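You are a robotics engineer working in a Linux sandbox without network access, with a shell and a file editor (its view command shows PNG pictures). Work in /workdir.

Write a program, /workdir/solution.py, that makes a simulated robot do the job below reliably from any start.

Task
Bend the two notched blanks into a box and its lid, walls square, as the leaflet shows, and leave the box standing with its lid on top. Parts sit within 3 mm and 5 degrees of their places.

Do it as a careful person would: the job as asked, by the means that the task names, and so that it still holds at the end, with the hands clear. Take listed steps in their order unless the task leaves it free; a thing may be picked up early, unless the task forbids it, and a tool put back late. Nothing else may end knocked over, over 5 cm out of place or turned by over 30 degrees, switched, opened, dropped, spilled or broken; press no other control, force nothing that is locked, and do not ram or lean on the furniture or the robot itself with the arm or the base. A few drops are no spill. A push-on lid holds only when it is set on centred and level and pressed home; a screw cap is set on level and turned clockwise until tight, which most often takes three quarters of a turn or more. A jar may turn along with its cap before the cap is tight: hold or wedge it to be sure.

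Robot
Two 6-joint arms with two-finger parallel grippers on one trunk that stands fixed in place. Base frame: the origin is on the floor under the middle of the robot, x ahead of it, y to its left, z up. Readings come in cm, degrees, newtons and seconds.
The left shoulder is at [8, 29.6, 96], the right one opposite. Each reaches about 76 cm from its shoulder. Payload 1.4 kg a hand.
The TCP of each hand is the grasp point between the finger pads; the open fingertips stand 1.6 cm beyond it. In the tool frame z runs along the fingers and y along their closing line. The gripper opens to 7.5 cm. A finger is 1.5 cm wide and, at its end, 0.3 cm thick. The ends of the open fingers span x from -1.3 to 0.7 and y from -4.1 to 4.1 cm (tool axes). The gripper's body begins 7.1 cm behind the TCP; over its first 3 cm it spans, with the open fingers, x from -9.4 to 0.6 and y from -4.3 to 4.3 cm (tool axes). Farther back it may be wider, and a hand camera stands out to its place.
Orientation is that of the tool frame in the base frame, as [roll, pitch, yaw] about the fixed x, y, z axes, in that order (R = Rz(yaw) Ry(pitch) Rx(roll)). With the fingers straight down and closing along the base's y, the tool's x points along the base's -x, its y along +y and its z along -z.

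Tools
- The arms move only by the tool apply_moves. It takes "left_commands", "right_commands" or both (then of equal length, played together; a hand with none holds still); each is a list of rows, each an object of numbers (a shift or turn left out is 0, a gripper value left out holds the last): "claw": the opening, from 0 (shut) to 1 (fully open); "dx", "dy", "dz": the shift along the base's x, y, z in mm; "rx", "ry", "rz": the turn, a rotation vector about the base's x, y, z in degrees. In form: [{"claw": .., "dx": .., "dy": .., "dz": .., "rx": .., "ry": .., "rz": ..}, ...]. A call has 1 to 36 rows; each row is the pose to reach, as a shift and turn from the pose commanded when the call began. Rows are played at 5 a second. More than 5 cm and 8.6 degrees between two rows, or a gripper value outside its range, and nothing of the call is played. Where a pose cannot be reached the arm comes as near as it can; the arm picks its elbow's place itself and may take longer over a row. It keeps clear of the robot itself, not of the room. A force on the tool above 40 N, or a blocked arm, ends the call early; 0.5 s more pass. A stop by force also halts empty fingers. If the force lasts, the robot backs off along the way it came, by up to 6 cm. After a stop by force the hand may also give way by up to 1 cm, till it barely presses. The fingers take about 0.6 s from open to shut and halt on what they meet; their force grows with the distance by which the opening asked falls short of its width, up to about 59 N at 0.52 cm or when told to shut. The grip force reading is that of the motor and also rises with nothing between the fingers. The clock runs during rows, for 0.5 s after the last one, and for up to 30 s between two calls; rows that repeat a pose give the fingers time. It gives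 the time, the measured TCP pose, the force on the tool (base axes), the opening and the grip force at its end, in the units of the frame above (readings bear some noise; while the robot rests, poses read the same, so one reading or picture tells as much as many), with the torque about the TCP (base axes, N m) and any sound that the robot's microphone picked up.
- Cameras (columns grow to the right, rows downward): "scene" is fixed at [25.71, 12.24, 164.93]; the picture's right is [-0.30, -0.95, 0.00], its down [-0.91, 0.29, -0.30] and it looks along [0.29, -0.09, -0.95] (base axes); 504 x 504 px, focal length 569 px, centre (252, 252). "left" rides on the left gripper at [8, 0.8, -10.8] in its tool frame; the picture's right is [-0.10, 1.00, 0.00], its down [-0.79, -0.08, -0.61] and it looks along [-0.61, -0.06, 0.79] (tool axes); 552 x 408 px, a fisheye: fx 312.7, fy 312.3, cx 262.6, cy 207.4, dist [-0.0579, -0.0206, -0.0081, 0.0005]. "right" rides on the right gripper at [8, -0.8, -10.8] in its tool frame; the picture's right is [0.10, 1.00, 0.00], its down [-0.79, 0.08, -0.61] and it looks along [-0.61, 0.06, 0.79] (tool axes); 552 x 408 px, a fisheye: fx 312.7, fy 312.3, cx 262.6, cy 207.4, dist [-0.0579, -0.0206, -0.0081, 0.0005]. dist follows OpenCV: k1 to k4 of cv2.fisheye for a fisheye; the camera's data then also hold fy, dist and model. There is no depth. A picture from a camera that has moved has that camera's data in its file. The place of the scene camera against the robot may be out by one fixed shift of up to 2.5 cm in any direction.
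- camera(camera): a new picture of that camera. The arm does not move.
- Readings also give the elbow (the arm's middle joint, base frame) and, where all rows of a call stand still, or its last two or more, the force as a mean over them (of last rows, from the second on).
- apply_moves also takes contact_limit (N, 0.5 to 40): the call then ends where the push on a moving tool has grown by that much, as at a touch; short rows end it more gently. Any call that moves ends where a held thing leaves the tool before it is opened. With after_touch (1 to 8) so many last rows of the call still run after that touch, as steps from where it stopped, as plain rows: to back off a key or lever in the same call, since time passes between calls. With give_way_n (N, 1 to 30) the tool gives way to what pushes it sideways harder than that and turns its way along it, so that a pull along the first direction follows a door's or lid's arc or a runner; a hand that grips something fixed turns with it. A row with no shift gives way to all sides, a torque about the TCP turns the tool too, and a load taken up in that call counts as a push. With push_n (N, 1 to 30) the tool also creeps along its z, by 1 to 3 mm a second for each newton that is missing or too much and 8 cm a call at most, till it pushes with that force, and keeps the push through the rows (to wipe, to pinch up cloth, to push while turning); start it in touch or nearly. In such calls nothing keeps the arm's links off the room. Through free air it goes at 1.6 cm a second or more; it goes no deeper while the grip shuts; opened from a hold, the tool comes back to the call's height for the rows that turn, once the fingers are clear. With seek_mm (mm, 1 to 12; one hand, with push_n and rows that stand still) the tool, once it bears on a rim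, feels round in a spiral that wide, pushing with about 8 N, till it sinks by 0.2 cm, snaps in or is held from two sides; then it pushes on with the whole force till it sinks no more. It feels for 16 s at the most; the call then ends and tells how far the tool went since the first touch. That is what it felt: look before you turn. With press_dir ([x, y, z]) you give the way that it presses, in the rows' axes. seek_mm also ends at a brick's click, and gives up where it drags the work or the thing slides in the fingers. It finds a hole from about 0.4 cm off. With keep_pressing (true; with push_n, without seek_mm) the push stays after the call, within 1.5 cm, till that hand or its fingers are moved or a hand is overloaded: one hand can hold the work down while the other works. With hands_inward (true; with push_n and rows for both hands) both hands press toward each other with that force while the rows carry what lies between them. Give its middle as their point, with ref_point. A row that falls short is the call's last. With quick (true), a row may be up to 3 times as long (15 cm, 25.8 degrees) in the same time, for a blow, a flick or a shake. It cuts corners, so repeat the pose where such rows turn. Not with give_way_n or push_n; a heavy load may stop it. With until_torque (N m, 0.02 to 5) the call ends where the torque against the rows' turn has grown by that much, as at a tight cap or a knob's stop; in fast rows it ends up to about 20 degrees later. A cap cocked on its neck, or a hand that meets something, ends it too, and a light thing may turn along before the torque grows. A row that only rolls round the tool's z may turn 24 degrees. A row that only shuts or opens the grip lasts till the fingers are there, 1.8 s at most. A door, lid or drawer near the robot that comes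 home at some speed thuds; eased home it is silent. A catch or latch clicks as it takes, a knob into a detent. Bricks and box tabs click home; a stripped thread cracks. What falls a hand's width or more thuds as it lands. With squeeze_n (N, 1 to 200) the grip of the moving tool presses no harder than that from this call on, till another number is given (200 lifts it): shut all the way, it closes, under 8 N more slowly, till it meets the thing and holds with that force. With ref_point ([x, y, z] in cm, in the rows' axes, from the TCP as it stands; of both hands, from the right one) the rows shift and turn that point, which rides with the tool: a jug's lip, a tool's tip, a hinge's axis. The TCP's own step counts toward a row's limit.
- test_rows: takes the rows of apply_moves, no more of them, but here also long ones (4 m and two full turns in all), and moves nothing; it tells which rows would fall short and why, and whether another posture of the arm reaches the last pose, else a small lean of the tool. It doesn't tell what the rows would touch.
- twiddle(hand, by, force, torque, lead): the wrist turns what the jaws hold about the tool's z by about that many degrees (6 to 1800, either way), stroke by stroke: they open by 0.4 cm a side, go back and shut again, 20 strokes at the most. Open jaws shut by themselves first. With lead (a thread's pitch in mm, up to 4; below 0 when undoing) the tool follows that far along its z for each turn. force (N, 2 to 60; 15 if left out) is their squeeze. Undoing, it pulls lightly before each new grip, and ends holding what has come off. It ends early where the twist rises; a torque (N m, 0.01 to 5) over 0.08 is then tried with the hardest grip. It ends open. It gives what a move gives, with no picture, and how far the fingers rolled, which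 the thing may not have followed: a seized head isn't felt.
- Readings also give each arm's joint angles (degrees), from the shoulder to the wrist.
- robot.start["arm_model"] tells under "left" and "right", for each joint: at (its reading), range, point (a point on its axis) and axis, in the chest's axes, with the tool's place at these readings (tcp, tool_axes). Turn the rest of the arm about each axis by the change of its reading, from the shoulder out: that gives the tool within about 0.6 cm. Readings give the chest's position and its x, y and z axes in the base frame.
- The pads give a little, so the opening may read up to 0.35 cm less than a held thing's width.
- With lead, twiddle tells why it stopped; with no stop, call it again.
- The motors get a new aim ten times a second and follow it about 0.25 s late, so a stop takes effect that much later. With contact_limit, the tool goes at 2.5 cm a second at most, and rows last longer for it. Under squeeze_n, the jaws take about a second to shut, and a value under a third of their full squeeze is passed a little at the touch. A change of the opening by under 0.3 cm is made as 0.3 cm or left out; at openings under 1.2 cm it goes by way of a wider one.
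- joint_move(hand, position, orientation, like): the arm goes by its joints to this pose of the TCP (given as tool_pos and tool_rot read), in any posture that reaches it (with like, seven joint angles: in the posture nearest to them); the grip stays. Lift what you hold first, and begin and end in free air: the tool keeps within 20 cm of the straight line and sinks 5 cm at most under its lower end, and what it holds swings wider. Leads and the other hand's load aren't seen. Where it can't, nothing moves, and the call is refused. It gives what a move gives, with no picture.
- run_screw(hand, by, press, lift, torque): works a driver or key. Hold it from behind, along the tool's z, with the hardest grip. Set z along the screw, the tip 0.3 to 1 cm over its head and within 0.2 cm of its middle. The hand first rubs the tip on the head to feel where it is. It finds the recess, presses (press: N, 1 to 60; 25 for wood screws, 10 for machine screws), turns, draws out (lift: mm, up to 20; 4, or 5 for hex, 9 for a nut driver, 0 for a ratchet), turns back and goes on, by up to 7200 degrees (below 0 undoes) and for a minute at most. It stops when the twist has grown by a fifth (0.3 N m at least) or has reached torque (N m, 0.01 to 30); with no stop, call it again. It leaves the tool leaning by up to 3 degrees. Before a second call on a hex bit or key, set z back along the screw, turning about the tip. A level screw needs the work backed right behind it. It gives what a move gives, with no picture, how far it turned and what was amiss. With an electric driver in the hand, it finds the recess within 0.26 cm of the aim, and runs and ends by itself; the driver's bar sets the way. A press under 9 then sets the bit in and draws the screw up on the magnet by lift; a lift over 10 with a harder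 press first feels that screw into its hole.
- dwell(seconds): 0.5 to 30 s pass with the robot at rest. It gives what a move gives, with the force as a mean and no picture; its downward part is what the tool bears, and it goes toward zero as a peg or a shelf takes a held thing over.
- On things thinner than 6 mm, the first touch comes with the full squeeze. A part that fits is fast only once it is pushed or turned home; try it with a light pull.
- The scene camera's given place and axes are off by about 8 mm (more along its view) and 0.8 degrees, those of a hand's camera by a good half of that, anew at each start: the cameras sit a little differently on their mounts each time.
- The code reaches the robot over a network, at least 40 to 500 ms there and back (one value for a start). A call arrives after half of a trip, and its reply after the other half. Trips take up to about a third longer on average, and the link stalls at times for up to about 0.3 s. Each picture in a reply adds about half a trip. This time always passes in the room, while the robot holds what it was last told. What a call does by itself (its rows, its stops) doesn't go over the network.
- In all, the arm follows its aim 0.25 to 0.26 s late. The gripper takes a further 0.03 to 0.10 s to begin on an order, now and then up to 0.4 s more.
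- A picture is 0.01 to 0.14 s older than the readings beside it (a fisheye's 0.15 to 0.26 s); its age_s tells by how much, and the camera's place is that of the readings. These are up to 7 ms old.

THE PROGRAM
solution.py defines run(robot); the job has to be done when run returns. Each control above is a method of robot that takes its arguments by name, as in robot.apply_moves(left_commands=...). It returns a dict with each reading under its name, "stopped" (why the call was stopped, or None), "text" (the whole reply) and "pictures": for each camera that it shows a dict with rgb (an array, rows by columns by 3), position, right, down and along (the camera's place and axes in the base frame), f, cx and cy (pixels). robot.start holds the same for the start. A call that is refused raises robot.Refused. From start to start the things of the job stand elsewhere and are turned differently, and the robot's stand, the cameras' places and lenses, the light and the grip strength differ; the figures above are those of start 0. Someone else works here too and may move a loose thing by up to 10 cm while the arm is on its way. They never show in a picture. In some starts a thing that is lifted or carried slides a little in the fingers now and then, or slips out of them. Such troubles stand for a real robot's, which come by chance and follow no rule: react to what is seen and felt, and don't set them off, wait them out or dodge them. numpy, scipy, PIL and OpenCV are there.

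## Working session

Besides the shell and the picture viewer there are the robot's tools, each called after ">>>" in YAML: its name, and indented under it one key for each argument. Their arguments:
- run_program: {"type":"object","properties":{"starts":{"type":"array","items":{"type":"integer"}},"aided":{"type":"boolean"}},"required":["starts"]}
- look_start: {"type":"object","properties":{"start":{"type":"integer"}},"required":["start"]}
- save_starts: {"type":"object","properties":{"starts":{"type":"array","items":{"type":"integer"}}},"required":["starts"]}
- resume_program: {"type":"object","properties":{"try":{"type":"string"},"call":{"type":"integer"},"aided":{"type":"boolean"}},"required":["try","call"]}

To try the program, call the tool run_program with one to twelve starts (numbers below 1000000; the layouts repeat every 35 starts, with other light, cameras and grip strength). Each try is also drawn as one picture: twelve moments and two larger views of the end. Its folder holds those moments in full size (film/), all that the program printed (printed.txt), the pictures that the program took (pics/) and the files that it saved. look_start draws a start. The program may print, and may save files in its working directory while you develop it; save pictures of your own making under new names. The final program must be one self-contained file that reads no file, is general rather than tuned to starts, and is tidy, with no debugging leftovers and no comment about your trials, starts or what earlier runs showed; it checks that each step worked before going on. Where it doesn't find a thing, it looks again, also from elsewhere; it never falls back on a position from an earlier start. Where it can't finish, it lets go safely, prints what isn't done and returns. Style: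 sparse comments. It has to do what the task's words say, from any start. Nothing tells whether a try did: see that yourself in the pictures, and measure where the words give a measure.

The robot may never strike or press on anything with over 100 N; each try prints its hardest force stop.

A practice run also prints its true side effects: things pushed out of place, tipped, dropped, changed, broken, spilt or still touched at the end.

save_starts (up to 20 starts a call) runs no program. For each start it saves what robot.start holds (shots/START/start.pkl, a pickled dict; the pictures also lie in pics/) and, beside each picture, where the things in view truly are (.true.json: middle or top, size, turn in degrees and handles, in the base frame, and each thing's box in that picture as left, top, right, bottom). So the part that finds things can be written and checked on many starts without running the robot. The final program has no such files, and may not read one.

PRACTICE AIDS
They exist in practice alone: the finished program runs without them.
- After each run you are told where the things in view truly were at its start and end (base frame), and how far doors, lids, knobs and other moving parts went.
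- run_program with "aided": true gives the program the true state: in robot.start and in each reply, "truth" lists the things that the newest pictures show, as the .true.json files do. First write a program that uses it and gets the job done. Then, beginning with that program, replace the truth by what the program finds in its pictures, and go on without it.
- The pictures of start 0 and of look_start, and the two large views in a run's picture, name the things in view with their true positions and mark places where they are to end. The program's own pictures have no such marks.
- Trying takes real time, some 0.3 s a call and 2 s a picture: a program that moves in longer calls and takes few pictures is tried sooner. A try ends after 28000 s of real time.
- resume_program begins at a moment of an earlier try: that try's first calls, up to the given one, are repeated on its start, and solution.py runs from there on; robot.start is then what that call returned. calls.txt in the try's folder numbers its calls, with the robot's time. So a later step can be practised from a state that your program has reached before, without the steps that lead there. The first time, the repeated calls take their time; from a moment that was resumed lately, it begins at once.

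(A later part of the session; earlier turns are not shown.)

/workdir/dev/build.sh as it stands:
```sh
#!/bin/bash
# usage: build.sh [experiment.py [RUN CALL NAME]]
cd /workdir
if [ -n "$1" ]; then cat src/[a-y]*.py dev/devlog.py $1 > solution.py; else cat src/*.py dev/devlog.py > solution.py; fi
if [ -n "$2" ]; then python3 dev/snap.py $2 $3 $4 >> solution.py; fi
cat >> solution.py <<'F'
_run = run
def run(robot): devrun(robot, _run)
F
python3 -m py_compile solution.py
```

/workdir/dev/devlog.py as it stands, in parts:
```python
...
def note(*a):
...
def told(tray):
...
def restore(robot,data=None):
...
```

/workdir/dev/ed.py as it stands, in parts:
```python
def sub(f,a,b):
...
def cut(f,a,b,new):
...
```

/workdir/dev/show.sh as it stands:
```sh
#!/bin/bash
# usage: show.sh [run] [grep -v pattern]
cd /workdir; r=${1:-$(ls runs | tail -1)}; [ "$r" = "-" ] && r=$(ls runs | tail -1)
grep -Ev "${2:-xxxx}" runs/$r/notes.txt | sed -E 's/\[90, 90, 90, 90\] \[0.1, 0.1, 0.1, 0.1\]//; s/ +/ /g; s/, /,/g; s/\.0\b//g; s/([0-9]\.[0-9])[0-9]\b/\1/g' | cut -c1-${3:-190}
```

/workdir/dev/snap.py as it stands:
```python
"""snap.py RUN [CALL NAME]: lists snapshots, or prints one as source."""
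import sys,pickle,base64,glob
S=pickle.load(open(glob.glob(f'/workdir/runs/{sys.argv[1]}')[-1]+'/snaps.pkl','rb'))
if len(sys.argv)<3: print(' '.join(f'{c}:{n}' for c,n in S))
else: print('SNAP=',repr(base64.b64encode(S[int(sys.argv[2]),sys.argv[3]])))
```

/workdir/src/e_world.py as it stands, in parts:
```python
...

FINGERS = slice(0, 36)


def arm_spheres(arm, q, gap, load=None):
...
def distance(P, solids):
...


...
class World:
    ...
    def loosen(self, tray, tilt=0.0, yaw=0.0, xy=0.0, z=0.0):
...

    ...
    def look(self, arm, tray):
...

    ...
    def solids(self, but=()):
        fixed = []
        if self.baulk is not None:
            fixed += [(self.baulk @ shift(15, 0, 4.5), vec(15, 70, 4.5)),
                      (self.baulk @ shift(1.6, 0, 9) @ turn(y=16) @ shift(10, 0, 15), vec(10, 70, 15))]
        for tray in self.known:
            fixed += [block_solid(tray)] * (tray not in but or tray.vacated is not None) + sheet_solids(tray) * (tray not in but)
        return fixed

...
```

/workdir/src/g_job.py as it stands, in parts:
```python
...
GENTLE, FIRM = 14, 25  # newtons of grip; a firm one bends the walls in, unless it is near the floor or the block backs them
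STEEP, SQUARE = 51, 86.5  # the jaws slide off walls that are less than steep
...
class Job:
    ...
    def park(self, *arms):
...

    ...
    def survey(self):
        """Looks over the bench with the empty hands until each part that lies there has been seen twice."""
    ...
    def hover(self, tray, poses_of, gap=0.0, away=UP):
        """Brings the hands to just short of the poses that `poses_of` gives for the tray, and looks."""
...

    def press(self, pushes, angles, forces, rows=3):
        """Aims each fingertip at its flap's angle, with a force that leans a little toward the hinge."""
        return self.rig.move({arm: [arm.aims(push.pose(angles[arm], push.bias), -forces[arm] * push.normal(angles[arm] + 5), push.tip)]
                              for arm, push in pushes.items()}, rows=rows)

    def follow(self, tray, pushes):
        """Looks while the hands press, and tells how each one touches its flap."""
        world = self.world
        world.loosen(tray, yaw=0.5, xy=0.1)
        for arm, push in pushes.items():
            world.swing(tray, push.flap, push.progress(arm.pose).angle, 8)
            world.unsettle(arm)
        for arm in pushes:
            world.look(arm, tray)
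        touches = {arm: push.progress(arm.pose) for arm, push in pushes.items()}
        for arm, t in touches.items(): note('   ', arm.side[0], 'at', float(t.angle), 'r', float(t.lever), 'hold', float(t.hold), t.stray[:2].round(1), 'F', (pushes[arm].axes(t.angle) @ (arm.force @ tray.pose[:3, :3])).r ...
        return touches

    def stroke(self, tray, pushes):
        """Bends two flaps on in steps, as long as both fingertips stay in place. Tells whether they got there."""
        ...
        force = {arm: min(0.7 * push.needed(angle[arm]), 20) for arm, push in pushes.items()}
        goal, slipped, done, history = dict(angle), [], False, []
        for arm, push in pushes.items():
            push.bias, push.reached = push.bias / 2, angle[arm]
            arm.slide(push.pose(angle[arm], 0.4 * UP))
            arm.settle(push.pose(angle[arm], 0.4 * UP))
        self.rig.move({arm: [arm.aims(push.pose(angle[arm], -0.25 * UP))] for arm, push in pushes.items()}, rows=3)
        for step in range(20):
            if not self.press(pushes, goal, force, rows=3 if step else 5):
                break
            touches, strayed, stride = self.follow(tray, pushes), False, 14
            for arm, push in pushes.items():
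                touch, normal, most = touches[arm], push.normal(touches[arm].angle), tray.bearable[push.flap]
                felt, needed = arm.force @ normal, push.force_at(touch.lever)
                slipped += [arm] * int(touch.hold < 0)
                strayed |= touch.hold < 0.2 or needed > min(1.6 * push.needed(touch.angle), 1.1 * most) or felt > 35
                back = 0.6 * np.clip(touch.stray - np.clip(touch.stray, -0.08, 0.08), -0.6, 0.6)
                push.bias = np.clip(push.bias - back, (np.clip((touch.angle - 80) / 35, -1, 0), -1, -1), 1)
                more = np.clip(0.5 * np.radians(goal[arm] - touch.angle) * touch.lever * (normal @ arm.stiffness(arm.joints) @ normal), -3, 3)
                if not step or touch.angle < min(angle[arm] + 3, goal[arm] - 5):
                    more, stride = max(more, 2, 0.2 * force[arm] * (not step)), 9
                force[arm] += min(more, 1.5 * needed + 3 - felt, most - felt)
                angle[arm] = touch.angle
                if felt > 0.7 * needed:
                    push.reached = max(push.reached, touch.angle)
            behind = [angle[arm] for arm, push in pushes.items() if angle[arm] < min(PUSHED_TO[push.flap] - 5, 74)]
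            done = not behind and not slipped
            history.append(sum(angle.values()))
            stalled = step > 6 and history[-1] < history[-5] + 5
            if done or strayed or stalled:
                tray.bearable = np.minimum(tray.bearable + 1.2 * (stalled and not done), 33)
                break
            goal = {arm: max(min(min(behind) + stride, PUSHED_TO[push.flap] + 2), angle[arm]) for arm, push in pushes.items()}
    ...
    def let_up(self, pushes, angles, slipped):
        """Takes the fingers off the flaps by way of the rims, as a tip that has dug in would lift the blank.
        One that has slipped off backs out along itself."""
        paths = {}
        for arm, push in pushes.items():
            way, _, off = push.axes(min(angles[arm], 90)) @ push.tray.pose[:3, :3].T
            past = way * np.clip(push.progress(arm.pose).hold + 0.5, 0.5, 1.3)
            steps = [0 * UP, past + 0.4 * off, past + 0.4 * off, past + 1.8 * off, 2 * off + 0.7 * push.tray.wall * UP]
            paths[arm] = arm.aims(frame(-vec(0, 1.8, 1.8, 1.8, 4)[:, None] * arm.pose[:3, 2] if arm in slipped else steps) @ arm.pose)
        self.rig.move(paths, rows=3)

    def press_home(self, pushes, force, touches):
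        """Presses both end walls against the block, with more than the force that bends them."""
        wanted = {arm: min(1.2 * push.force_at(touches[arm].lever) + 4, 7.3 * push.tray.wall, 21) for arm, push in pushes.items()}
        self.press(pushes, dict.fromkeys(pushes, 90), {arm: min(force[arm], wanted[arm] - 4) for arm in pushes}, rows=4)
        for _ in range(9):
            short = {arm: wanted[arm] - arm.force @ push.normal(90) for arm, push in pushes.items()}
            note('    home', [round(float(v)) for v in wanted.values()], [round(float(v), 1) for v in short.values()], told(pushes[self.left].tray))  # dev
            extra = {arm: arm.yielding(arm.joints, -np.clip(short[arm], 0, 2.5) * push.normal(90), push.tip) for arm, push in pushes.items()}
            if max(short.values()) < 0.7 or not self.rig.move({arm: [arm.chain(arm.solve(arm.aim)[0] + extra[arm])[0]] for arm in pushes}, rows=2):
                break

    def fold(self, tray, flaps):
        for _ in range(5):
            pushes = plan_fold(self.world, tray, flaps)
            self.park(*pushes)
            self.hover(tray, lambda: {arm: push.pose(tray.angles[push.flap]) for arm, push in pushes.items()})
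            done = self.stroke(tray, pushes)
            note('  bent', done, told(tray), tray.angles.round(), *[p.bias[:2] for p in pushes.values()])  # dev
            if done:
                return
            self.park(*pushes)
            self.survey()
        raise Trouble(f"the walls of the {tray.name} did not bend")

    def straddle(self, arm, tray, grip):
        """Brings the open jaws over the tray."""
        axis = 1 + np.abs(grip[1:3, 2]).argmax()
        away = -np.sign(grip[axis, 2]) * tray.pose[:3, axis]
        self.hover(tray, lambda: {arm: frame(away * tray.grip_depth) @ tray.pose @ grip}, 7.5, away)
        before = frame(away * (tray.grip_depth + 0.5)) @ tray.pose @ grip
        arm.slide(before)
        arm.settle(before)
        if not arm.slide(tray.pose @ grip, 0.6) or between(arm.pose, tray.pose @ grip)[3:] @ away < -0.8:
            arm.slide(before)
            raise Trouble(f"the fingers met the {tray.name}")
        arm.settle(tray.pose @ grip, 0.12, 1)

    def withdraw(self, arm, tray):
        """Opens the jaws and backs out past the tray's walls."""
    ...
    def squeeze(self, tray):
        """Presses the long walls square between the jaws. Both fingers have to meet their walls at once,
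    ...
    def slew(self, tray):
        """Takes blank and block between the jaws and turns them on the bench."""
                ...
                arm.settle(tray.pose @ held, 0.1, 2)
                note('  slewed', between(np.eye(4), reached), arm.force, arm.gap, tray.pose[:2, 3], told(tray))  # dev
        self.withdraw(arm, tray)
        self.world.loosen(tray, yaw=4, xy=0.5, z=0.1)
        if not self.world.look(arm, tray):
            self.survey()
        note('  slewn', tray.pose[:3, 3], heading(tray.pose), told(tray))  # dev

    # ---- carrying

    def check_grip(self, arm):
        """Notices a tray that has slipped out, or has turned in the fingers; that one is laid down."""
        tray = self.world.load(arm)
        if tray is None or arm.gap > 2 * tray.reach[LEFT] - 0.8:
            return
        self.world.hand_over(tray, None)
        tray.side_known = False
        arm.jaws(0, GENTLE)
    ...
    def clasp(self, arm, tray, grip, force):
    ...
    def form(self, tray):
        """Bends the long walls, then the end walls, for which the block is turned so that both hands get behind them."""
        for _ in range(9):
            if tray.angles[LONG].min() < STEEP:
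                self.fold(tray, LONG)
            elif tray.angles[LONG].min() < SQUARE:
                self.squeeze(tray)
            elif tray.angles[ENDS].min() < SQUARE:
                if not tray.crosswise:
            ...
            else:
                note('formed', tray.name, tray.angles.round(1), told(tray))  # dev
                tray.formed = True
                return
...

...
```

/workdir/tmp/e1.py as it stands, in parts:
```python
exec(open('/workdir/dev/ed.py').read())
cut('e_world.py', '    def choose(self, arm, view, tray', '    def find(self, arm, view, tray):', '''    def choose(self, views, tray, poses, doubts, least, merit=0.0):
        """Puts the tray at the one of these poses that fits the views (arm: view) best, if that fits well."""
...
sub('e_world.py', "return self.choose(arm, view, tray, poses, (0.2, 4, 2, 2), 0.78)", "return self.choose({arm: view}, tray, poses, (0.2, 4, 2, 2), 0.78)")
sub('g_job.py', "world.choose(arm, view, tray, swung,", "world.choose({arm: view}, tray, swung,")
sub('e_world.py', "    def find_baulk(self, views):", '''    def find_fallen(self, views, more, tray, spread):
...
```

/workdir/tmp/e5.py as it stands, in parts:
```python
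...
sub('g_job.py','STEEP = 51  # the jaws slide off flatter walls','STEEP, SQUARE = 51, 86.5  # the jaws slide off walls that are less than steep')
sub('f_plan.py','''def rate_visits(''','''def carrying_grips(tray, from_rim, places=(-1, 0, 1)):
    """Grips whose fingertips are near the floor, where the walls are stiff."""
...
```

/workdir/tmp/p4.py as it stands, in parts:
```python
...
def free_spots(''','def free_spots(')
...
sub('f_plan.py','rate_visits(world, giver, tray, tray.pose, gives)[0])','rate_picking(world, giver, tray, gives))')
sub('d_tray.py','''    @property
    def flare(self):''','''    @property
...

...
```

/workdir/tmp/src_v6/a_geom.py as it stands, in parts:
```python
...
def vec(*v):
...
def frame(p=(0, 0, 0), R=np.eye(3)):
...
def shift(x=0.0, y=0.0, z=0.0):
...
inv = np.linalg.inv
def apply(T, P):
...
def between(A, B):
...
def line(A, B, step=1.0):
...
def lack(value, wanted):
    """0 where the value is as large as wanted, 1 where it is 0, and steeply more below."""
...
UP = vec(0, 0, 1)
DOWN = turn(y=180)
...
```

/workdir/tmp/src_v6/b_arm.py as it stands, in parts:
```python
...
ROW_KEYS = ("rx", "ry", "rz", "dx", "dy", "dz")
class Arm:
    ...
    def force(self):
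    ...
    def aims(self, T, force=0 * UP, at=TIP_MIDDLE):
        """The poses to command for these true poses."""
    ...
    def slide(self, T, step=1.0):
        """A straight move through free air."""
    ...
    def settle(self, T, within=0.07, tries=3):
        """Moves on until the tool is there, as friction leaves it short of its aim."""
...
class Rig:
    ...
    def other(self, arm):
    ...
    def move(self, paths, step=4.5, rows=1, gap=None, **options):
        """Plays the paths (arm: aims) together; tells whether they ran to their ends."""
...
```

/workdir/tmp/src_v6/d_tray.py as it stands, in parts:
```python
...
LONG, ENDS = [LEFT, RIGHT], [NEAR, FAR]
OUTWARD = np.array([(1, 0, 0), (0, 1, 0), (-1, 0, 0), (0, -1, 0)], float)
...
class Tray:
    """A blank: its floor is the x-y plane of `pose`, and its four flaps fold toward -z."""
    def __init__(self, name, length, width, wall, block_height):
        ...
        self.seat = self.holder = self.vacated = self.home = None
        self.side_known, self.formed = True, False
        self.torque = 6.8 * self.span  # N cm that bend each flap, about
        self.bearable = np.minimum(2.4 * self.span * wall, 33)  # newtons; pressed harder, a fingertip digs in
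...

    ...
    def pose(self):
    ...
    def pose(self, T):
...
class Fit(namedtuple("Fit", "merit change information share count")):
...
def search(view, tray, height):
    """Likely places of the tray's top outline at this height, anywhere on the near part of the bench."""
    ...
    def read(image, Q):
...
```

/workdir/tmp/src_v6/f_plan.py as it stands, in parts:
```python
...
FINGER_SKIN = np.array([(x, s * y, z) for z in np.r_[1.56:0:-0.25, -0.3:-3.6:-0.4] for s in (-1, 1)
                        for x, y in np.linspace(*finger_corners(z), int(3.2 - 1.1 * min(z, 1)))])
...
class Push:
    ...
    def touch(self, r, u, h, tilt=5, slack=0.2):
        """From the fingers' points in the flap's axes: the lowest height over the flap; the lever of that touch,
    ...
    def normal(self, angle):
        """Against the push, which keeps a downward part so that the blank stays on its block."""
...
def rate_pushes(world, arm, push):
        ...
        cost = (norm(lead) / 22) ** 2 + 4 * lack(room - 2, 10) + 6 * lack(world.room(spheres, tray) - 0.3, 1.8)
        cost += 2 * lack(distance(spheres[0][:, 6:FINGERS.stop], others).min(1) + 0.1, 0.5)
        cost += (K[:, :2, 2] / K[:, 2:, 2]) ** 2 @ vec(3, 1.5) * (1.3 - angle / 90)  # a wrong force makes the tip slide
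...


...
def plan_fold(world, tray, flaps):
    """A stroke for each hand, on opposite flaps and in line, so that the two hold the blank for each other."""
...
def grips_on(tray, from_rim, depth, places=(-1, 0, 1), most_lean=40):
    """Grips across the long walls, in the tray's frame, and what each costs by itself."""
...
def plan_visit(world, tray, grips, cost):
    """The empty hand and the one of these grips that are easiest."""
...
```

View /workdir/runs/050_start17/film.png

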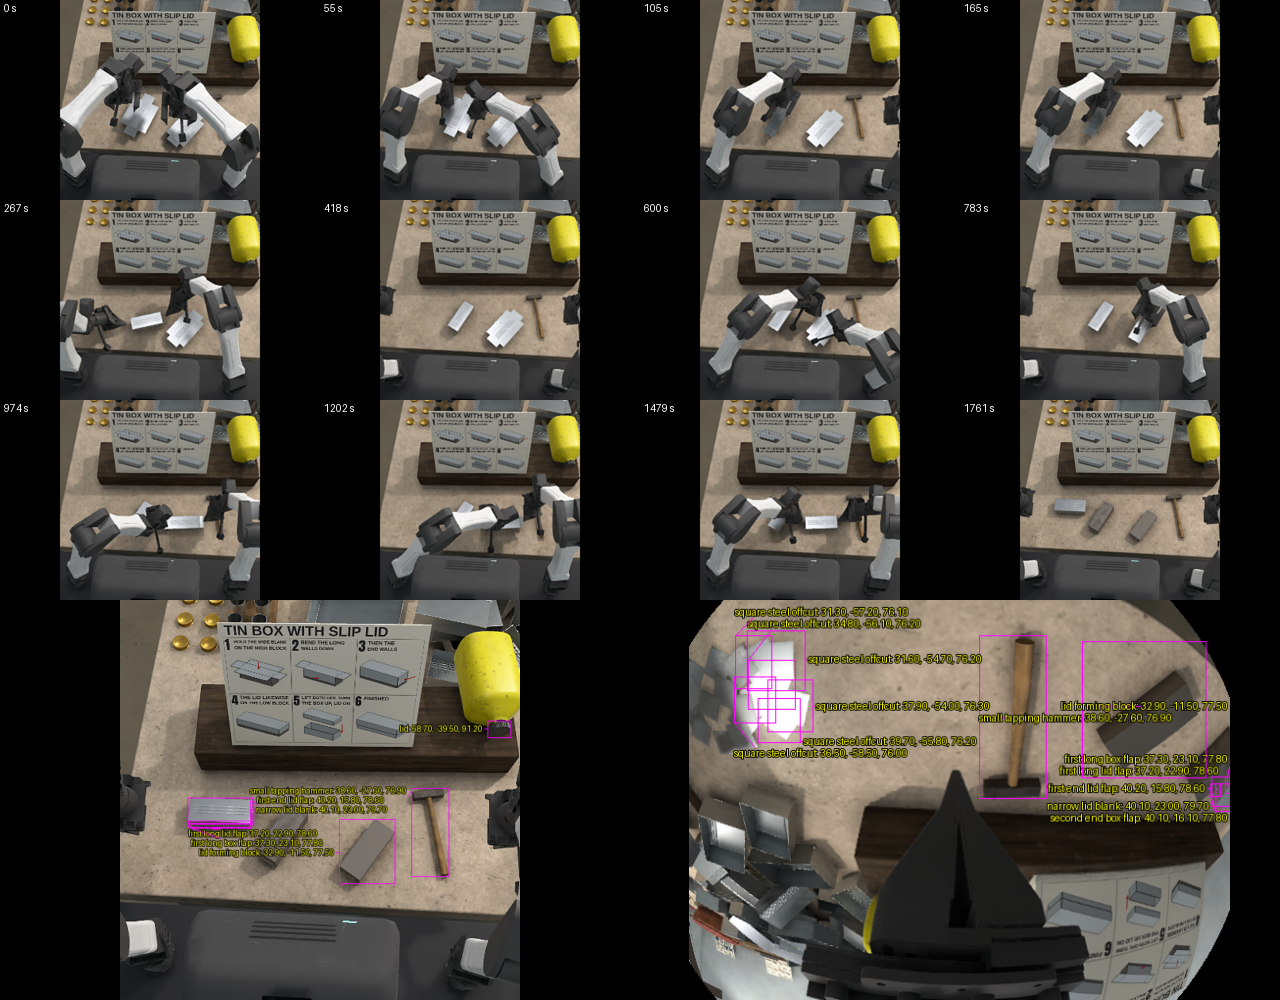

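```bash
cd /workdir && for r in 050_start5 050_start17; do grep -v " see " runs/$r/notes.txt | grep -B4 "bent False \[0.0" | sed -E 's/ +/ /g' | cut -c1-125 | head -16; done
cat > dev/x6.py <<'EOF'
def run(robot):
    job=Job(robot); arm=job.right
    for z in (84,92,100,108):
        out=[]
        for y in (0,-8,-14,-20,-26):
            T=shift(30,y,z-11.7)@DOWN
            T2=shift(14,y,z-11.7)@DOWN
            rows=[dict(zip(ROW_KEYS,(between(arm.aim,P)*(1,1,1,10,10,10)).tolist())) for P in [T]+list(line(T,T2,0.51))]
            r=robot.test_rows(right_commands=rows)
            m=re.search(r'rows? (\d+)',r['text']); 
            out.append((y,round(30-8.7-(int(m[1])-1)*0.5,1) if m else None,'body' in r['text']))
        print(z,out)
    print(r['text'][:400])
EOF
dev/build.sh dev/x6.py
```

```text
[207] l at 49.96 r 1.57 hold 0.79 [-0.1 0.2] F [-0. 5. 29.] | [-0. 52. 0. 50.]
[207] r at 46.83 r 1.58 hold 0.67 [-0. 0.1] F [ 2. 4. 27.] | [0.0 53.4 0.0 44.5] [51.5 -7.1 79.0] 10.0 180 [51.4 -7.1 77.5]
[210] l at 50.76 r 1.06 hold 1.30 [-0.6 -0.7] F [ 3. 2. 30.] | [-0. 54. -0. 52.]
[210] r at 57.26 r 1.55 hold 0.72 [-0.1 0. ] F [ 1. 4. 29.] | [0.0 54.9 0.0 53.1] [51.5 -7.1 79.0] 10.0 180 [51.4 -7.1 77.5]
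[211] bent False [0.0 54.9 0.0 53.1] [51.7 -7.0 79.0] 10.0 180 [51.4 -7.1 77.5] [-0. 51. -0. 57.] [ 0.29 -0.01] [ 0.01 -0.02]
[265] box [36.06 7.99 80.24] -28.62 [90. 90. 88. 90.]
[265] lid [ 31.82 -12.39 78.82] -39.65 [-0. 0. -0. -0.]
[265] plan lid [6.8 7.6 2.5] 1 [-11.6, -30.1, 33.5, 0.4, 1.7, -2.2] N 28/32 m 30 3 [15.9, -26.4, -18.3, 0.2, 1.7, -2.2] N 27/
[278] !! right hand out of reach, approached as far as the arm can row 5 (row 5: the arm would meet the robot's body; short b
[279] bent False [0.0 0.1 0.0 0.1] [31.7 -12.1 79.0] -38.0 180 [31.3 -12.3 77.5] [-0. 0. -0. 0.] [0. 0.] [0. 0.]
--
[317] l at 22.09 r 1.71 hold 0.76 [-0.1 -0.1] F [ 1. 1. 28.] | [-0. 21. -0. 21.]
[317] r at 21.19 r 1.66 hold 0.62 [-0.1 0.1] F [ 2. 2. 32.] | [0.0 18.9 -0.0 23.1] [31.7 -12.3 79.1] -39.0 179 [31.3 -12.3 77
[320] l at 35.13 r 1.33 hold 0.90 [-0.2 -0.1] F [-1. 1. 30.] | [-0. 25. -0. 15.]
[320] r at 27.59 r 1.84 hold 0.46 [0.1 0.1] F [ 6. -0. 27.] | [0.0 33.3 -0.0 36.3] [31.7 -12.4 79.0] -39.0 180 [31.3 -12.3 77
[321] bent False [0.0 33.3 -0.0 36.4] [31.6 -12.6 79.0] -40.0 180 [31.3 -12.3 77.5] [-0. 35. -0. 28.] [ 0.1 -0.1] [-0.02 -0.0
[331] plan lid [6.5 7.5 2.9] 1 [-14.7, -30.4, 17.8, 0.5, 1.7, -2.2] N 27/32 m 30 3 [0.2, -41.2, -15.1, 0.4, 1.8, -2.2] N 25/2
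[349] l at 34.01 r 1.82 hold 0.69 [ 0. -0.2] F [ 1. -2. 18.] | [-0. 35. -0. 36.]
[349] r at 35.48 r 1.09 hold 1.21 [-0.6 -0.1] F [ 4. -2. 17.] | [0.0 33.4 -0.0 36.4] [31.6 -12.6 79.0] -40.0 180 [31.3 -12.3 
[350] bent False [0.0 33.4 -0.0 36.5] [31.6 -12.6 79.0] -40.0 180 [31.3 -12.3 77.5] [-0. 34. -0. 35.] [0. 0.1] [0.29 0.03]
```

>>> resume_program:
  try: "050_start17"
  call: 0

```text
refused: call: 1 to 971 in that try
```

>>> resume_program:
  try: "050_start17"
  call: 1

```text
start 17: the program ran to its end; ended at 5 s after 20 calls; force stops 0; side effects: none; picture: runs/051_start17/film.png
truly, at the start (base frame, cm): 
truly, at the end (base frame, cm): 
84 [(0, 17.8, True), (-8, 17.8, True), (-14, 17.8, True), (-20, 17.8, True), (-26, 17.8, True)]
92 [(0, 8.3, True), (-8, 8.3, True), (-14, 8.3, True), (-20, 8.3, True), (-26, 12.3, True)]
100 [(0, None, False), (-8, None, False), (-14, None, False), (-20, None, False), (-26, 12.3, True)]
108 [(0, None, False), (-8, None, False), (-14, None, False), (-20, None, False), (-26, None, False)]
every row is in reach
```

```bash
cd /workdir && cat > tmp/e2.py <<'EOF'
exec(open('/workdir/dev/ed.py').read())
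sub('e_world.py', "FINGERS = slice(0, 36)\n", "FINGERS = slice(0, 36)\nTRUNK = shift(z=45.5), vec(15.7, 45, 40)\n")
sub('e_world.py', "        fixed = []\n", "        fixed = [TRUNK]\n")
sub('f_plan.py', "        cost += 2 * lack(distance(spheres[0][:, 6:FINGERS.stop]", "        cost += 6 * lack((distance(arm_spheres(arm, q + lead, 0)[0], [TRUNK]) - spheres[1]).min(1) - 0.3, 1.8)\n        cost += 2 * lack(distance(spheres[0][:, 6:FINGERS.stop]")
cut('g_job.py', "    def press(self, pushes, angles, forces, rows=3):", "    def follow(self, tray, pushes):", '''    def press(self, pushes, angles, goals, forces, rows=3):
        """Aims each fingertip at the goal for its flap, with a force that leans a little toward the hinge."""
        normals = {arm: push.normal((angles[arm] + goals[arm]) / 2 + 4) for arm, push in pushes.items()}
        return self.rig.move({arm: [arm.aims(push.pose(goals[arm], push.bias), -forces[arm] * normals[arm], push.tip)]
                              for arm, push in pushes.items()}, rows=rows)

''')
sub('g_job.py', "if not self.press(pushes, goal, force, rows=3 if step else 5):", "if not self.press(pushes, angle, goal, force, rows=3 if step else 5):")
sub('g_job.py', "        self.press(pushes, dict.fromkeys(pushes, 90), {arm: min(force[arm], wanted[arm] - 4) for arm in pushes}, rows=4)",
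 "        square = dict.fromkeys(pushes, 90)\n        self.press(pushes, square, square, {arm: min(force[arm], wanted[arm] - 4) for arm in pushes}, rows=4)")
sub('g_job.py', '''                if felt > 0.7 * needed:
''', '''                if push.flap in ENDS and step > 2 and felt > needed + 1 and touch.angle < min(7, touches[self.rig.other(arm)].angle - 8):
                    tray.resting, strayed = push.flap, True
                if felt > 0.7 * needed:
''')
sub('d_tray.py', "        self.side_known, self.formed = True, False\n", "        self.resting = None  # the end flap that lies on the block, after the blank has shifted along it\n        self.side_known, self.formed = True, False\n")
cut('g_job.py', "            steps = [0 * UP, past + 0.4 * off", "        self.rig.move(paths, rows=3)", '''            steps = np.array([0 * UP, past + 0.4 * off, past + 0.4 * off, past + 1.8 * off, 2 * off + 0.7 * push.tray.wall * UP])
            height = apply(inv(push.tray.pose) @ arm.pose, FINGER_SKIN)[:, 2].min() + push.tray.block_height
            steps[:, 2] = np.maximum(steps[:, 2], min(0.4 - height, 0))
            paths[arm] = arm.aims(frame(-vec(0, 1.8, 1.8, 1.8, 4)[:, None] * arm.pose[:3, 2] if arm in slipped else steps) @ arm.pose)
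''')
cut('g_job.py', "    def fold(self, tray, flaps):", "    def straddle(self, arm, tray, grip):", '''    def fold(self, tray, flaps):
        pushes = plan_fold(self.world, tray, flaps)
        self.park(*pushes)
        self.hover(tray, lambda: {arm: push.pose(tray.angles[push.flap]) for arm, push in pushes.items()})
        done = self.stroke(tray, pushes)
        note('  bent', done, told(tray), tray.angles.round(), *[p.bias[:2] for p in pushes.values()])  # dev
        if not done or flaps is ENDS:
            self.park(*pushes)
            self.survey()

''')
sub('g_job.py', '''    # ---- carrying
''', '''    def recentre(self, tray):
        """Slides the blank along its block until the flap that lay on the block overhangs again."""
        way, tray.resting = frame(0.9 * OUTWARD[tray.resting]), None
        arm, grip = plan_visit(self.world, tray, *grips_on(tray, False, tray.grip_depth, (0,)))
        self.park(self.rig.other(arm))
        self.clasp(arm, tray, grip, GENTLE)
        goal = tray.pose @ way @ inv(tray.pose) @ arm.pose
        arm.slide(goal, 0.3)
        arm.settle(goal, 0.1)
        tray.pose = tray.pose @ way
        self.withdraw(arm, tray)
        self.world.loosen(tray, yaw=2, xy=0.4)
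        self.world.look(arm, tray)
        note('  recentred', told(tray))  # dev

    # ---- carrying
''')
cut('g_job.py', "        for _ in range(9):\n            if tray.angles[LONG].min() < STEEP:", "            else:\n                note('formed'", '''        for _ in range(14):
            if tray.angles[LONG].min() < STEEP:
                self.fold(tray, LONG)
            elif tray.angles[LONG].min() < SQUARE:
                self.squeeze(tray)
            elif tray.resting is not None:
                self.recentre(tray)
            elif tray.angles[ENDS].min() < SQUARE:
                if not tray.crosswise:
                    tray.home = tray.pose
                    self.slew(tray)
                self.fold(tray, ENDS)
''')
EOF
python3 tmp/e2.py && sed -n '/def squeeze/,/for play in/p' src/g_job.py; cat dev/x3.py; python3 dev/snap.py 050_start12; python3 dev/snap.py 050_start5
```

```text
    def squeeze(self, tray):
        """Presses the long walls square between the jaws. Both fingers have to meet their walls at once,
        and bear down on them while they slant, or the blank rolls off its block."""
        world, width, deepest = self.world, 2 * tray.reach[LEFT], min(tray.wall, 3)
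        out = 1 / np.tan(np.radians(np.clip(tray.angles[LONG], 45, 89)))
        arm, grip = plan_visit(world, tray, *grips_on(tray, False, deepest - 0.3, np.arange(-5, 5.1), 24))
        grip = shift(z=-apply(grip, FINGER_SKIN)[:, 2].min() - 0.4) @ grip
        self.park(self.rig.other(arm))
        for play in (7.5 - width, 1.1, 0.7):
def run(robot):
    job,args=restore(robot); w=job.world
    job.survey()
    for tray in (job.box,job.lid):
        T=tray.vacated; arm=job.left if T[1,3]>5 else job.right
        job.park(job.rig.other(arm))
        g=T@shift(z=-1.5)@DOWN@frame(-TIP_MIDDLE)
        g=max([g,g@turn(z=180)],key=lambda g:arm.solve(g)[1])
        job.travel(arm,shift(z=5)@g,7.5); arm.slide(g); arm.jaws(0,40); f0=arm.force
        arm.slide(shift(z=3)@g); f1=arm.force; arm.slide(shift(z=2)@g); note(tray.name,arm.gap,f0,f1,arm.force)
        job.lower(arm,3); arm.jaws(7.5); arm.slide(shift(z=6)@g)
0:work 8:survey 16:form 16:fold 26:stroke 59:squeeze 80:slew 96:fold 105:stroke 137:press_home 146:survey 154:slew 174:form 174:fold 179:stroke 207:survey 221:stroke 240:survey 254:stroke 268:survey 282:stroke 301:survey 315:stroke 329:survey 339:work 339:survey 347:form 347:squeeze 367:slew 386:fold 391:stroke 425:survey 439:stroke 473:survey 487:stroke 544:survey 558:stroke 585:press_home 596:survey 604:slew 628:assemble 628:orient 628:turn_over 628:pick 665:set_down 679:orient 679:cover 679:pick 724:survey
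0:work 6:survey 14:form 14:fold 20:stroke 55:squeeze 86:slew 103:fold 108:stroke 137:press_home 146:survey 154:slew 174:form 174:fold 179:stroke 213:survey 227:stroke 248:squeeze 267:slew 284:fold 289:stroke 325:survey 339:stroke 373:press_home 383:survey 391:slew 412:assemble 412:orient 412:turn_over 412:pick 443:set_down 458:orient 458:cover 458:pick 510:survey
```

```bash
cd /workdir && cat > tmp/e3.py <<'EOF'
exec(open('/workdir/dev/ed.py').read())
sub('g_job.py', "            if tray.angles[LONG].min() < STEEP:\n                self.fold", "            if tray.angles[LONG].min() < STEEP + 3:\n                self.fold")
sub('g_job.py', "                    tray.home = tray.pose\n", "                    tray.home = tray.pose if tray.home is None else tray.home\n")
EOF
python3 tmp/e3.py
cat > dev/x7.py <<'EOF'
Tray.resting=None
def run(robot):
    job,args=restore(robot)
    job.form(job.lid)
EOF
cat > dev/brief.sh <<'EOF'
#!/bin/bash
# usage: brief.sh RUN...: the main events
cd /workdir; for r in "$@"; do echo "== $r"; grep -E "STOPPED|TROUBLE|travel|!!|bent|formed|recentred|squeezed|askew|felt|Traceback|Error|fallen|choose|lid on" runs/$r/notes.txt | sed -E 's/ +/ /g; s/, /,/g; s/\.0\b//g; s/([0-9]\.[0-9])[0-9]\b/\1/g' | cut -c1-${W:-115}; done
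EOF
chmod +x dev/brief.sh; dev/build.sh dev/x7.py 050_start12 367 slew
```

```text
(no output)
```

>>> resume_program:
  try: "050_start12"
  call: 367
  aided: true

```text
start 12: the program ran to its end; ended at 1020 s after 130 calls; force stops 0; side effects: none; picture: runs/052_start12/film.png
truly, at the start (base frame, cm): 
truly, at the end (base frame, cm): wide box blank middle [44.0, 9.7, 80.5], turned 18.0 degrees; narrow lid blank middle [46.8, -9.4, 79.0], turned 75.0 degrees; second long lid flap middle [44.0, -8.6, 77.9], turned to 89.4 degrees (shut 0.0, open 90.0); second long box flap middle [43.2, 12.3, 78.8], turned to 91.0 degrees (shut 0.0, open 90.0); second end lid flap middle [44.9, -16.3, 77.9], turned to 91.9 degrees (shut 0.0, open 90.0); lid forming block middle [46.8, -9.4, 77.5], turned 75.0 degrees; second end box flap middle [37.4, 7.6, 78.8], turned to 91.3 degrees (shut 0.0, open 90.0); box forming block middle [44.0, 9.7, 78.2], turned 18.0 degrees; first long lid flap middle [49.6, -10.2, 77.9], turned to 89.4 degrees (shut 0.0, open 90.0); first long box flap middle [44.8, 7.2, 78.7], turned to 90.7 degrees (shut 0.0, open 90.0); first end lid flap middle [48.7, -2.4, 77.9], turned to 90.8 degrees (shut 0.0, open 90.0); small tapping hammer middle [43.6, -27.7, 76.9], turned -170.0 degrees; tin box leaflet middle [68.3, -2.9, 99.0], turned -87.0 degrees; timber baulk middle [68.1, -10.9, 80.5], turned 93.0 degrees; lid middle [63.8, -42.8, 91.2], turned 97.0 degrees
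truly, parts that move: first end box flap turns from 0 (shut) to 90 (open) degrees: 90.1 at the start, 89.9 to 90.1 on the way, 89.9 at the end; second end box flap turns from 0 (shut) to 90 (open) degrees: 91.5 at the start, 91.3 to 91.5 on the way, 91.3 at the end; second end lid flap turns from 0 (shut) to 90 (open) degrees: 0 at the start, -0.1 to 91.9 on the way, 91.9 at the end; second long lid flap turns from 0 (shut) to 90 (open) degrees: 0 at the start, 0 to 89.4 on the way, 89.4 at the end; second long box flap turns from 0 (shut) to 90 (open) degrees: 90.9 at the start, 90.9 to 91 on the way, 91 at the end; first long box flap turns from 0 (shut) to 90 (open) degrees: 90.1 at the start, 90.1 to 90.7 on the way, 90.7 at the end; first long lid flap turns from 0 (shut) to 90 (open) degrees: 0 at the start, 0 to 89.4 on the way, 89.4 at the end; first end lid flap turns from 0 (shut) to 90 (open) degrees: 0 at the start, 0 to 90.8 on the way, 90.8 at the end
```

```bash
cd /workdir && dev/brief.sh $(ls runs | tail -1); dev/build.sh dev/x7.py 050_start12 174 form
```

```text
== 052_start12
[45] bent False [13.6 89.3 2.6 89.3] [47.1 -8.2 79.1] 75 180 [46.9 -9.4 77.5] [15. 88. 3. 90.] [0. 0.1] [ 0. -0.0]
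[67] recentred [13.6 89.4 2.6 89.4] [47 -8.9 79.1] 75 180 [46.9 -9.4 77.5]
[120] bent True [90.8 89.4 91.9 89.4] [46.8 -9.4 79] 75 180 [46.8 -9.4 77.5] [88. 88. 88. 90.] [0. 0.0] [0. 0.2]
[130] formed lid [90.8 88.4 91.3 91.3] [90.8 89.4 91.9 89.4] [46.8 -9.4 79] 75 180 [46.8 -9.4 77.5]
```

>>> resume_program:
  try: "050_start12"
  call: 174
  aided: true

```text
start 12: the program ran to its end; ended at 989 s after 315 calls; force stops 0; side effects: none; picture: runs/053_start12/film.png
truly, at the start (base frame, cm): 
truly, at the end (base frame, cm): wide box blank middle [44.0, 9.7, 80.5], turned 18.0 degrees; narrow lid blank middle [46.1, -8.5, 79.0], turned 76.0 degrees; second long lid flap middle [43.3, -7.7, 77.9], turned to 88.9 degrees (shut 0.0, open 90.0); second long box flap middle [43.2, 12.3, 78.8], turned to 91.0 degrees (shut 0.0, open 90.0); second end lid flap middle [44.3, -15.5, 77.9], turned to 90.4 degrees (shut 0.0, open 90.0); lid forming block middle [46.1, -8.5, 77.5], turned 76.0 degrees; second end box flap middle [37.4, 7.6, 78.8], turned to 91.3 degrees (shut 0.0, open 90.0); box forming block middle [44.0, 9.7, 78.2], turned 18.0 degrees; first long lid flap middle [49.0, -9.2, 77.9], turned to 89.0 degrees (shut 0.0, open 90.0); first long box flap middle [44.8, 7.2, 78.7], turned to 90.7 degrees (shut 0.0, open 90.0); first end lid flap middle [47.9, -1.5, 78.0], turned to 92.3 degrees (shut 0.0, open 90.0); small tapping hammer middle [43.6, -27.7, 76.9], turned -170.0 degrees; tin box leaflet middle [68.3, -2.9, 99.0], turned -87.0 degrees; timber baulk middle [68.1, -10.9, 80.5], turned 93.0 degrees; lid middle [63.8, -42.8, 91.2], turned 97.0 degrees
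truly, parts that move: first end box flap turns from 0 (shut) to 90 (open) degrees: 90.1 at the start, 89.9 to 90.1 on the way, 89.9 at the end; second end box flap turns from 0 (shut) to 90 (open) degrees: 91.5 at the start, 91.3 to 91.5 on the way, 91.3 at the end; second end lid flap turns from 0 (shut) to 90 (open) degrees: 0 at the start, 0 to 90.4 on the way, 90.4 at the end; second long lid flap turns from 0 (shut) to 90 (open) degrees: 0 at the start, 0 to 88.9 on the way, 88.9 at the end; second long box flap turns from 0 (shut) to 90 (open) degrees: 90.9 at the start, 90.9 to 91 on the way, 91 at the end; first long box flap turns from 0 (shut) to 90 (open) degrees: 90.1 at the start, 90.1 to 90.7 on the way, 90.7 at the end; first long lid flap turns from 0 (shut) to 90 (open) degrees: 0 at the start, 0 to 89 on the way, 89 at the end; first end lid flap turns from 0 (shut) to 90 (open) degrees: 0 at the start, 0 to 92.3 on the way, 92.3 at the end
```

```bash
cd /workdir && dev/brief.sh $(ls runs | tail -1); dev/build.sh dev/x7.py 050_start17 211 form
```

```text
== 053_start12
[30] bent False [0 43.3 -0 35.9] [45.3 -4 79] -9 180 [45.2 -4.1 77.5] [-0. 44. -0. 39.] [-0.4 -0.2] [-0. 0.]
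[62] bent False [0 44.7 -0 36.3] [45.6 -4.1 79] -10 180 [45.2 -4.1 77.5] [-0. 51. -0. 35.] [0.2 0.3] [0. 0.1]
[115] STOPPED stopped in row 5 (left hand): the arm was blocked (hand on something outside); the commanded pose is 
[116] bent False [0 46.2 -0 67.4] [45 -4 79] -9 180 [45.2 -4.1 77.5] [-0. 51. -0. 72.] [-0.8 -0.5] [-0.2 0.0]
[145] bent False [0 46.4 -0 67.5] [45 -4 79] -9 180 [45.2 -4.1 77.5] [-0. 45. -0. 74.] [0. 0.] [0.1 0. ]
[174] bent False [0 46.5 -0 67.6] [45 -4 79] -9 180 [45.2 -4.1 77.5] [-0. 44. -0. 71.] [0.1 0.1] [0.2 0.0]
[210] bent False [0 52.6 -0 68.1] [45.2 -4 79] -9 180 [45.2 -4 77.5] [-0. 50. -0. 72.] [0.1 0.3] [0.3 0.3]
[233] squeezed 590 49.2 [-0.6 -1.2 14.6] [0 88.3 -0 88.5] [45.2 -4 79] -9 180 [45.2 -4 77.5]
[305] bent True [92.3 88.9 90.4 89] [46.1 -8.5 79] 76 180 [46.1 -8.5 77.5] [88. 89. 88. 90.] [0. 0.] [-0.0 -0.2]
[315] formed lid [91.8 88.5 88.4 91.2] [92.3 88.9 90.4 89] [46.1 -8.5 79] 76 180 [46.1 -8.5 77.5]
```

>>> resume_program:
  try: "050_start17"
  call: 211
  aided: true

```text
start 17: the program ran to its end; ended at 582 s after 155 calls; force stops 0; side effects: none; picture: runs/054_start17/film.png
truly, at the start (base frame, cm): 
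truly, at the end (base frame, cm): wide box blank middle [35.4, 8.1, 80.5], turned -28.0 degrees; narrow lid blank middle [32.6, -11.7, 80.1], turned -75.0 degrees; second end lid flap middle [30.7, -4.7, 80.1], turned to 92.0 degrees (shut 0.0, open 90.0); first end lid flap middle [34.4, -18.5, 77.9], turned to 86.3 degrees (shut 0.0, open 90.0); first long lid flap middle [29.7, -12.3, 79.0], turned to 89.3 degrees (shut 0.0, open 90.0); second long lid flap middle [35.3, -10.8, 79.0], turned to 89.4 degrees (shut 0.0, open 90.0); first long box flap middle [34.1, 5.7, 78.7], turned to 90.9 degrees (shut 0.0, open 90.0); lid forming block middle [32.4, -11.1, 77.5], turned -75.0 degrees; box forming block middle [35.4, 8.1, 78.2], turned -28.0 degrees; first end box flap middle [41.5, 4.7, 78.7], turned to 91.2 degrees (shut 0.0, open 90.0); second end box flap middle [29.3, 11.4, 78.7], turned to 90.1 degrees (shut 0.0, open 90.0); second long box flap middle [36.7, 10.4, 78.6], turned to 90.8 degrees (shut 0.0, open 90.0); small tapping hammer middle [38.6, -27.6, 76.9], turned -170.0 degrees; timber baulk middle [63.2, -7.6, 80.5], turned 93.0 degrees; lid middle [58.7, -39.5, 91.2], turned 97.0 degrees; tin box leaflet middle [63.4, 0.4, 99.0], turned -87.0 degrees
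truly, parts that move: second long box flap turns from 0 (shut) to 90 (open) degrees: 0 at the start, 0 to 91.1 on the way, 90.8 at the end; first long box flap turns from 0 (shut) to 90 (open) degrees: 0 at the start, 0 to 91 on the way, 90.9 at the end; first end box flap turns from 0 (shut) to 90 (open) degrees: 0 at the start, 0 to 91.5 on the way, 91.2 at the end; second end box flap turns from 0 (shut) to 90 (open) degrees: 0 at the start, 0 to 90.3 on the way, 90.1 at the end; second long lid flap turns from 0 (shut) to 90 (open) degrees: 0 at the start, 0 to 89.4 on the way, 89.4 at the end; second end lid flap turns from 0 (shut) to 90 (open) degrees: 0 at the start, 0 to 92.6 on the way, 92 at the end; first long lid flap turns from 0 (shut) to 90 (open) degrees: 0 at the start, 0 to 89.3 on the way, 89.3 at the end; first end lid flap turns from 0 (shut) to 90 (open) degrees: 0 at the start, 0 to 89.9 on the way, 86.3 at the end
^^^^^^^^^^^^^
  File "solution.py", line 1479, in hover
    raise Trouble(f"lost sight of the {tray.name}")
<run_path>.Trouble: lost sight of the lid
```

```bash
cd /workdir && dev/brief.sh $(ls runs | tail -1)
```

```text
== 054_start17
[42] bent True [0 62.7 0 51.9] [31.3 -12.4 79] -39 180 [31.3 -12.3 77.5] [-0. 61. -0. 68.] [0.1 0.1] [ 0.0 -1. ]
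[57] squeezed 589 50.4 [ 1.5 -3.4 24.8] [0 88.5 0 89] [31.3 -12.3 79] -39 180 [31.3 -12.3 77.5]
[127] bent True [86.3 89.4 92 89.3] [32.4 -11.3 80.2] -75 171 [32.4 -11.1 77.5] [88. 90. 88. 89.] [0. 0.] [0. 0.1]
Traceback (most recent call last):
```

```bash
cd /workdir; dev/show.sh 053_start12 " see |cheap" 128 | sed -n 1,52p | sed -E 's/ \[45.2 -4.1 77.5\]//; s/ hold / h/; s/ 180//'
```

```text
[0] plan lid [6.9 7. 2.4] 1 [-0.7,-27.8,45.3,0.1,1.7,2.2] N 27/30 m 30 3 [15.9,-27.6,2.3,0.4,1.8,2.2] N 25/29 m 30
[17] l at -0.3 r 1.9 h0.4 [ 0.1 -0.1] F [ 0. -0. 20.] | [-0. 0. -0. 1.]
[17] r at 1.3 r 1.9 h0.4 [ 0.1 -0.1] F [-1. -1. 18.] | [0 0.1 0 0.1] [45.3 -4.3 79] -8
[20] l at 0.3 r 1.9 h0.4 [ 0.1 -0.1] F [ 3. 0. 26.] | [ 0. 1. -0. 6.]
[20] r at 6.8 r 2.0 h0.4 [ 0.1 -0.1] F [ 0. 0. 24.] | [0 1.1 -0 5.1] [45.3 -4.3 79] -8
[23] l at 12.8 r 1.9 h0.5 [ 0.1 -0.1] F [-2. 1. 28.] | [ 0. 13. -0. 9.]
[23] r at 10.0 r 2.0 h0.4 [ 0.1 -0. ] F [ 1. -0. 24.] | [0 13.1 -0 8.1] [45.3 -4.2 79] -8
[26] l at 23.7 r 1.9 h0.5 [ 0.1 -0.1] F [-1. 1. 27.] | [-0. 24. -0. 22.]
[26] r at 22.8 r 1.7 h0.4 [ 0.1 -0. ] F [-2. 1. 25.] | [0 26.7 -0 21.3] [45.3 -4.1 79] -9
[29] l at 44.1 r 2.2 h0.1 [1.3 0.6] F [ 2. -5. 12.] | [-0. 41. -0. 38.]
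[29] r at 38.8 r 1.7 h0.5 [ 0.1 -0.1] F [-3. 1. 26.] | [0 43.3 -0 35.8] [45.2 -4.1 79.1] -8 179
[30] bent False [0 43.3 -0 35.9] [45.3 -4 79] -9 [-0. 44. -0. 39.] [-0.4 -0.2] [-0. 0.]
[40] plan lid [7. 6.8 3. ] 1 [1.1,-31.9,38.3,0.2,1.7,-2.2] N 27/30 m 30 3 [17.8,-30.2,9.5,0.4,1.7,-2.2] N 26/30 m 30
[58] l at 50.8 r 1.9 h0.6 [0.3 0.1] F [ 1. 3. 23.] | [-0. 42. -0. 36.]
[58] r at 34.4 r 1.6 h0.6 [ 0. -0.2] F [ 2. -1. 17.] | [0 43.5 -0 36] [45.5 -4.2 79] -9
[61] l at 50.8 r 0.6 h2.2 [-1.6 -1.3] F [-2. 0. 24.] | [-0. 43. -0. 36.]
[61] r at 34.5 r 1.6 h0.6 [ 0. -0.2] F [ 2. 2. 29.] | [0 44.7 -0 36.2] [45.5 -4.1 79] -9
[62] bent False [0 44.7 -0 36.3] [45.6 -4.1 79] -10 [-0. 51. -0. 35.] [0.2 0.3] [0. 0.1]
[72] plan lid [6.8 7.5 3.5] 1 [5.4,-28.4,45.1,0.2,1.8,2.2] N 26/29 m 30 3 [28.4,-30.9,3.4,0.3,1.6,2.2] N 28/33 m 30
[90] l at 50.7 r 2.2 h0.2 [0.8 0.1] F [ 6. 0. 15.] | [-0. 43. -0. 38.]
[90] r at 39.6 r 1.6 h0.6 [ 0.1 -0.1] F [ 1. -1. 17.] | [0 44.8 -0 36.4] [45.5 -4.3 79.1] -9 179
[93] l at 50.7 r 2.2 h0.3 [0.9 0.2] F [ 9. -2. 18.] | [-0. 44. -0. 42.]
[93] r at 42.3 r 1.6 h0.6 [ 0.1 -0.1] F [ 1. 1. 28.] | [0 44.9 -0 39.9] [45.5 -4.2 79.1] -8 178
[96] l at 50.7 r 2.2 h0.3 [0.9 0.2] F [10. -2. 19.] | [-0. 43. -0. 47.]
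[96] r at 48.1 r 1.6 h0.6 [ 0.1 -0.1] F [ 0. 1. 28.] | [0 45 -0 44.8] [45.4 -4.2 79.2] -8 177
[99] l at 50.7 r 2.2 h0.3 [0.9 0.2] F [ 9. -4. 17.] | [-0. 44. -0. 61.]
[99] r at 60.8 r 1.6 h0.6 [ 0.1 -0.1] F [-2. 1. 30.] | [0 45.1 -0 55.6] [45.4 -4.2 79.2] -8 176
[102] l at 50.7 r 2.1 h0.4 [0.8 0.2] F [12. -1. 22.] | [-0. 42. -0. 61.]
[102] r at 60.1 r 1.6 h0.6 [ 0.1 -0.1] F [ 3. 0. 28.] | [0 45.3 -0 56.1] [45.3 -4.2 79.3] -7 174
[105] l at 50.7 r 2.1 h0.4 [0.8 0.2] F [11. -3. 22.] | [-0. 73. -0. 62.]
[105] r at 60.6 r 1.6 h0.6 [0.1 0. ] F [ 1. 0. 30.] | [0 45.4 -0 57.7] [45.3 -4.3 79.3] -7 174 [45.2 -4 77.5]
[108] l at 50.7 r 2.2 h0.3 [0.9 0.2] F [12. -0. 24.] | [-0. 44. -0. 66.]
[108] r at 70.8 r 1.7 h0.5 [ 0.3 -0.1] F [-2. -0. 28.] | [0 45.6 -0 66.1] [45.1 -4.4 79.3] -6 173 [45.2 -4 77.5]
[111] l at 50.7 r 2.2 h0.3 [0.9 0.2] F [14. -2. 27.] | [-0. 45. -0. 67.]
[111] r at 71.7 r 1.7 h0.5 [ 0.3 -0.2] F [ 1. -1. 24.] | [0 45.7 -0 67.1] [45 -4.4 79.3] -6 173 [45.2 -4 77.5]
[114] l at 50.7 r 2.1 h0.4 [0.8 0.2] F [12. -3. 29.] | [-0. 71. -0. 66.]
[114] r at 72.1 r 1.7 h0.6 [ 0.2 -0.1] F [ 1. -1. 24.] | [0 45.9 -0 67.3] [44.9 -4.5 79.4] -5 172
[115] STOPPED stopped in row 5 (left hand): the arm was blocked (hand on something outside); the commanded pose is now the measu
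[116] bent False [0 46.2 -0 67.4] [45 -4 79] -9 [-0. 51. -0. 72.] [-0.8 -0.5] [-0.2 0.0]
[128] plan lid [6.8 6.8 2. ] 1 [-9.2,-25.5,41.6,0.1,1.7,-2.2] N 27/30 m 30 3 [0.9,-29.9,1.7,0.7,1.7,-2.2] N 31/31 m 30
[144] l at 45.3 r 1.6 h0.7 [-0. -0.] F [ 2. -2. 17.] | [-0. 45. -0. 74.]
[144] r at 74.2 r 1.2 h1.1 [-0.4 0. ] F [-1. -1. 17.] | [0 46.3 -0 67.4] [45 -4 79] -9
[145] bent False [0 46.4 -0 67.5] [45 -4 79] -9 [-0. 45. -0. 74.] [0. 0.] [0.1 0. ]
[155] plan lid [6.8 7.2 4.1] 1 [-0.9,-29.1,34.8,0.2,1.8,2.2] N 26/29 m 30 3 [21.8,-34.3,-0.5,0.4,1.7,2.2] N 26/30 m 30
[173] l at 44.1 r 1.4 h0.9 [-0.3 -0.3] F [ 2. 0. 19.] | [-0. 46. -0. 68.]
[173] r at 71.4 r 1.0 h1.2 [-0.5 -0.2] F [-0. -0. 18.] | [0 46.4 -0 67.5] [45 -4 79] -9
[174] bent False [0 46.5 -0 67.6] [45 -4 79] -9 [-0. 44. -0. 71.] [0.1 0.1] [0.2 0.0]
[184] plan lid [6.9 6.9 2.6] 1 [-0.3,-27.6,37.7,0.3,1.7,2.2] N 27/31 m 30 3 [13.2,-28.5,6.3,0.4,1.8,2.2] N 25/29 m 30
[200] l at 44.8 r 1.7 h0.6 [0.1 0. ] F [ 2. 2. 18.] | [-0. 46. -0. 67.]
[200] r at 69.6 r 1.4 h0.8 [-0.2 -0.2] F [ 1. 0. 18.] | [0 46.5 -0 67.6] [45 -4 79] -9 [45.2 -4 77.5]
[203] l at 45.5 r 1.6 h0.6 [0.1 0. ] F [-0. 2. 27.] | [-0. 47. -0. 68.]
[203] r at 72.2 r 1.4 h0.8 [-0.2 -0.2] F [-3. 1. 27.] | [0 47.5 -0 67.8] [45.1 -4 79] -9 [45.2 -4 77.5]
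```

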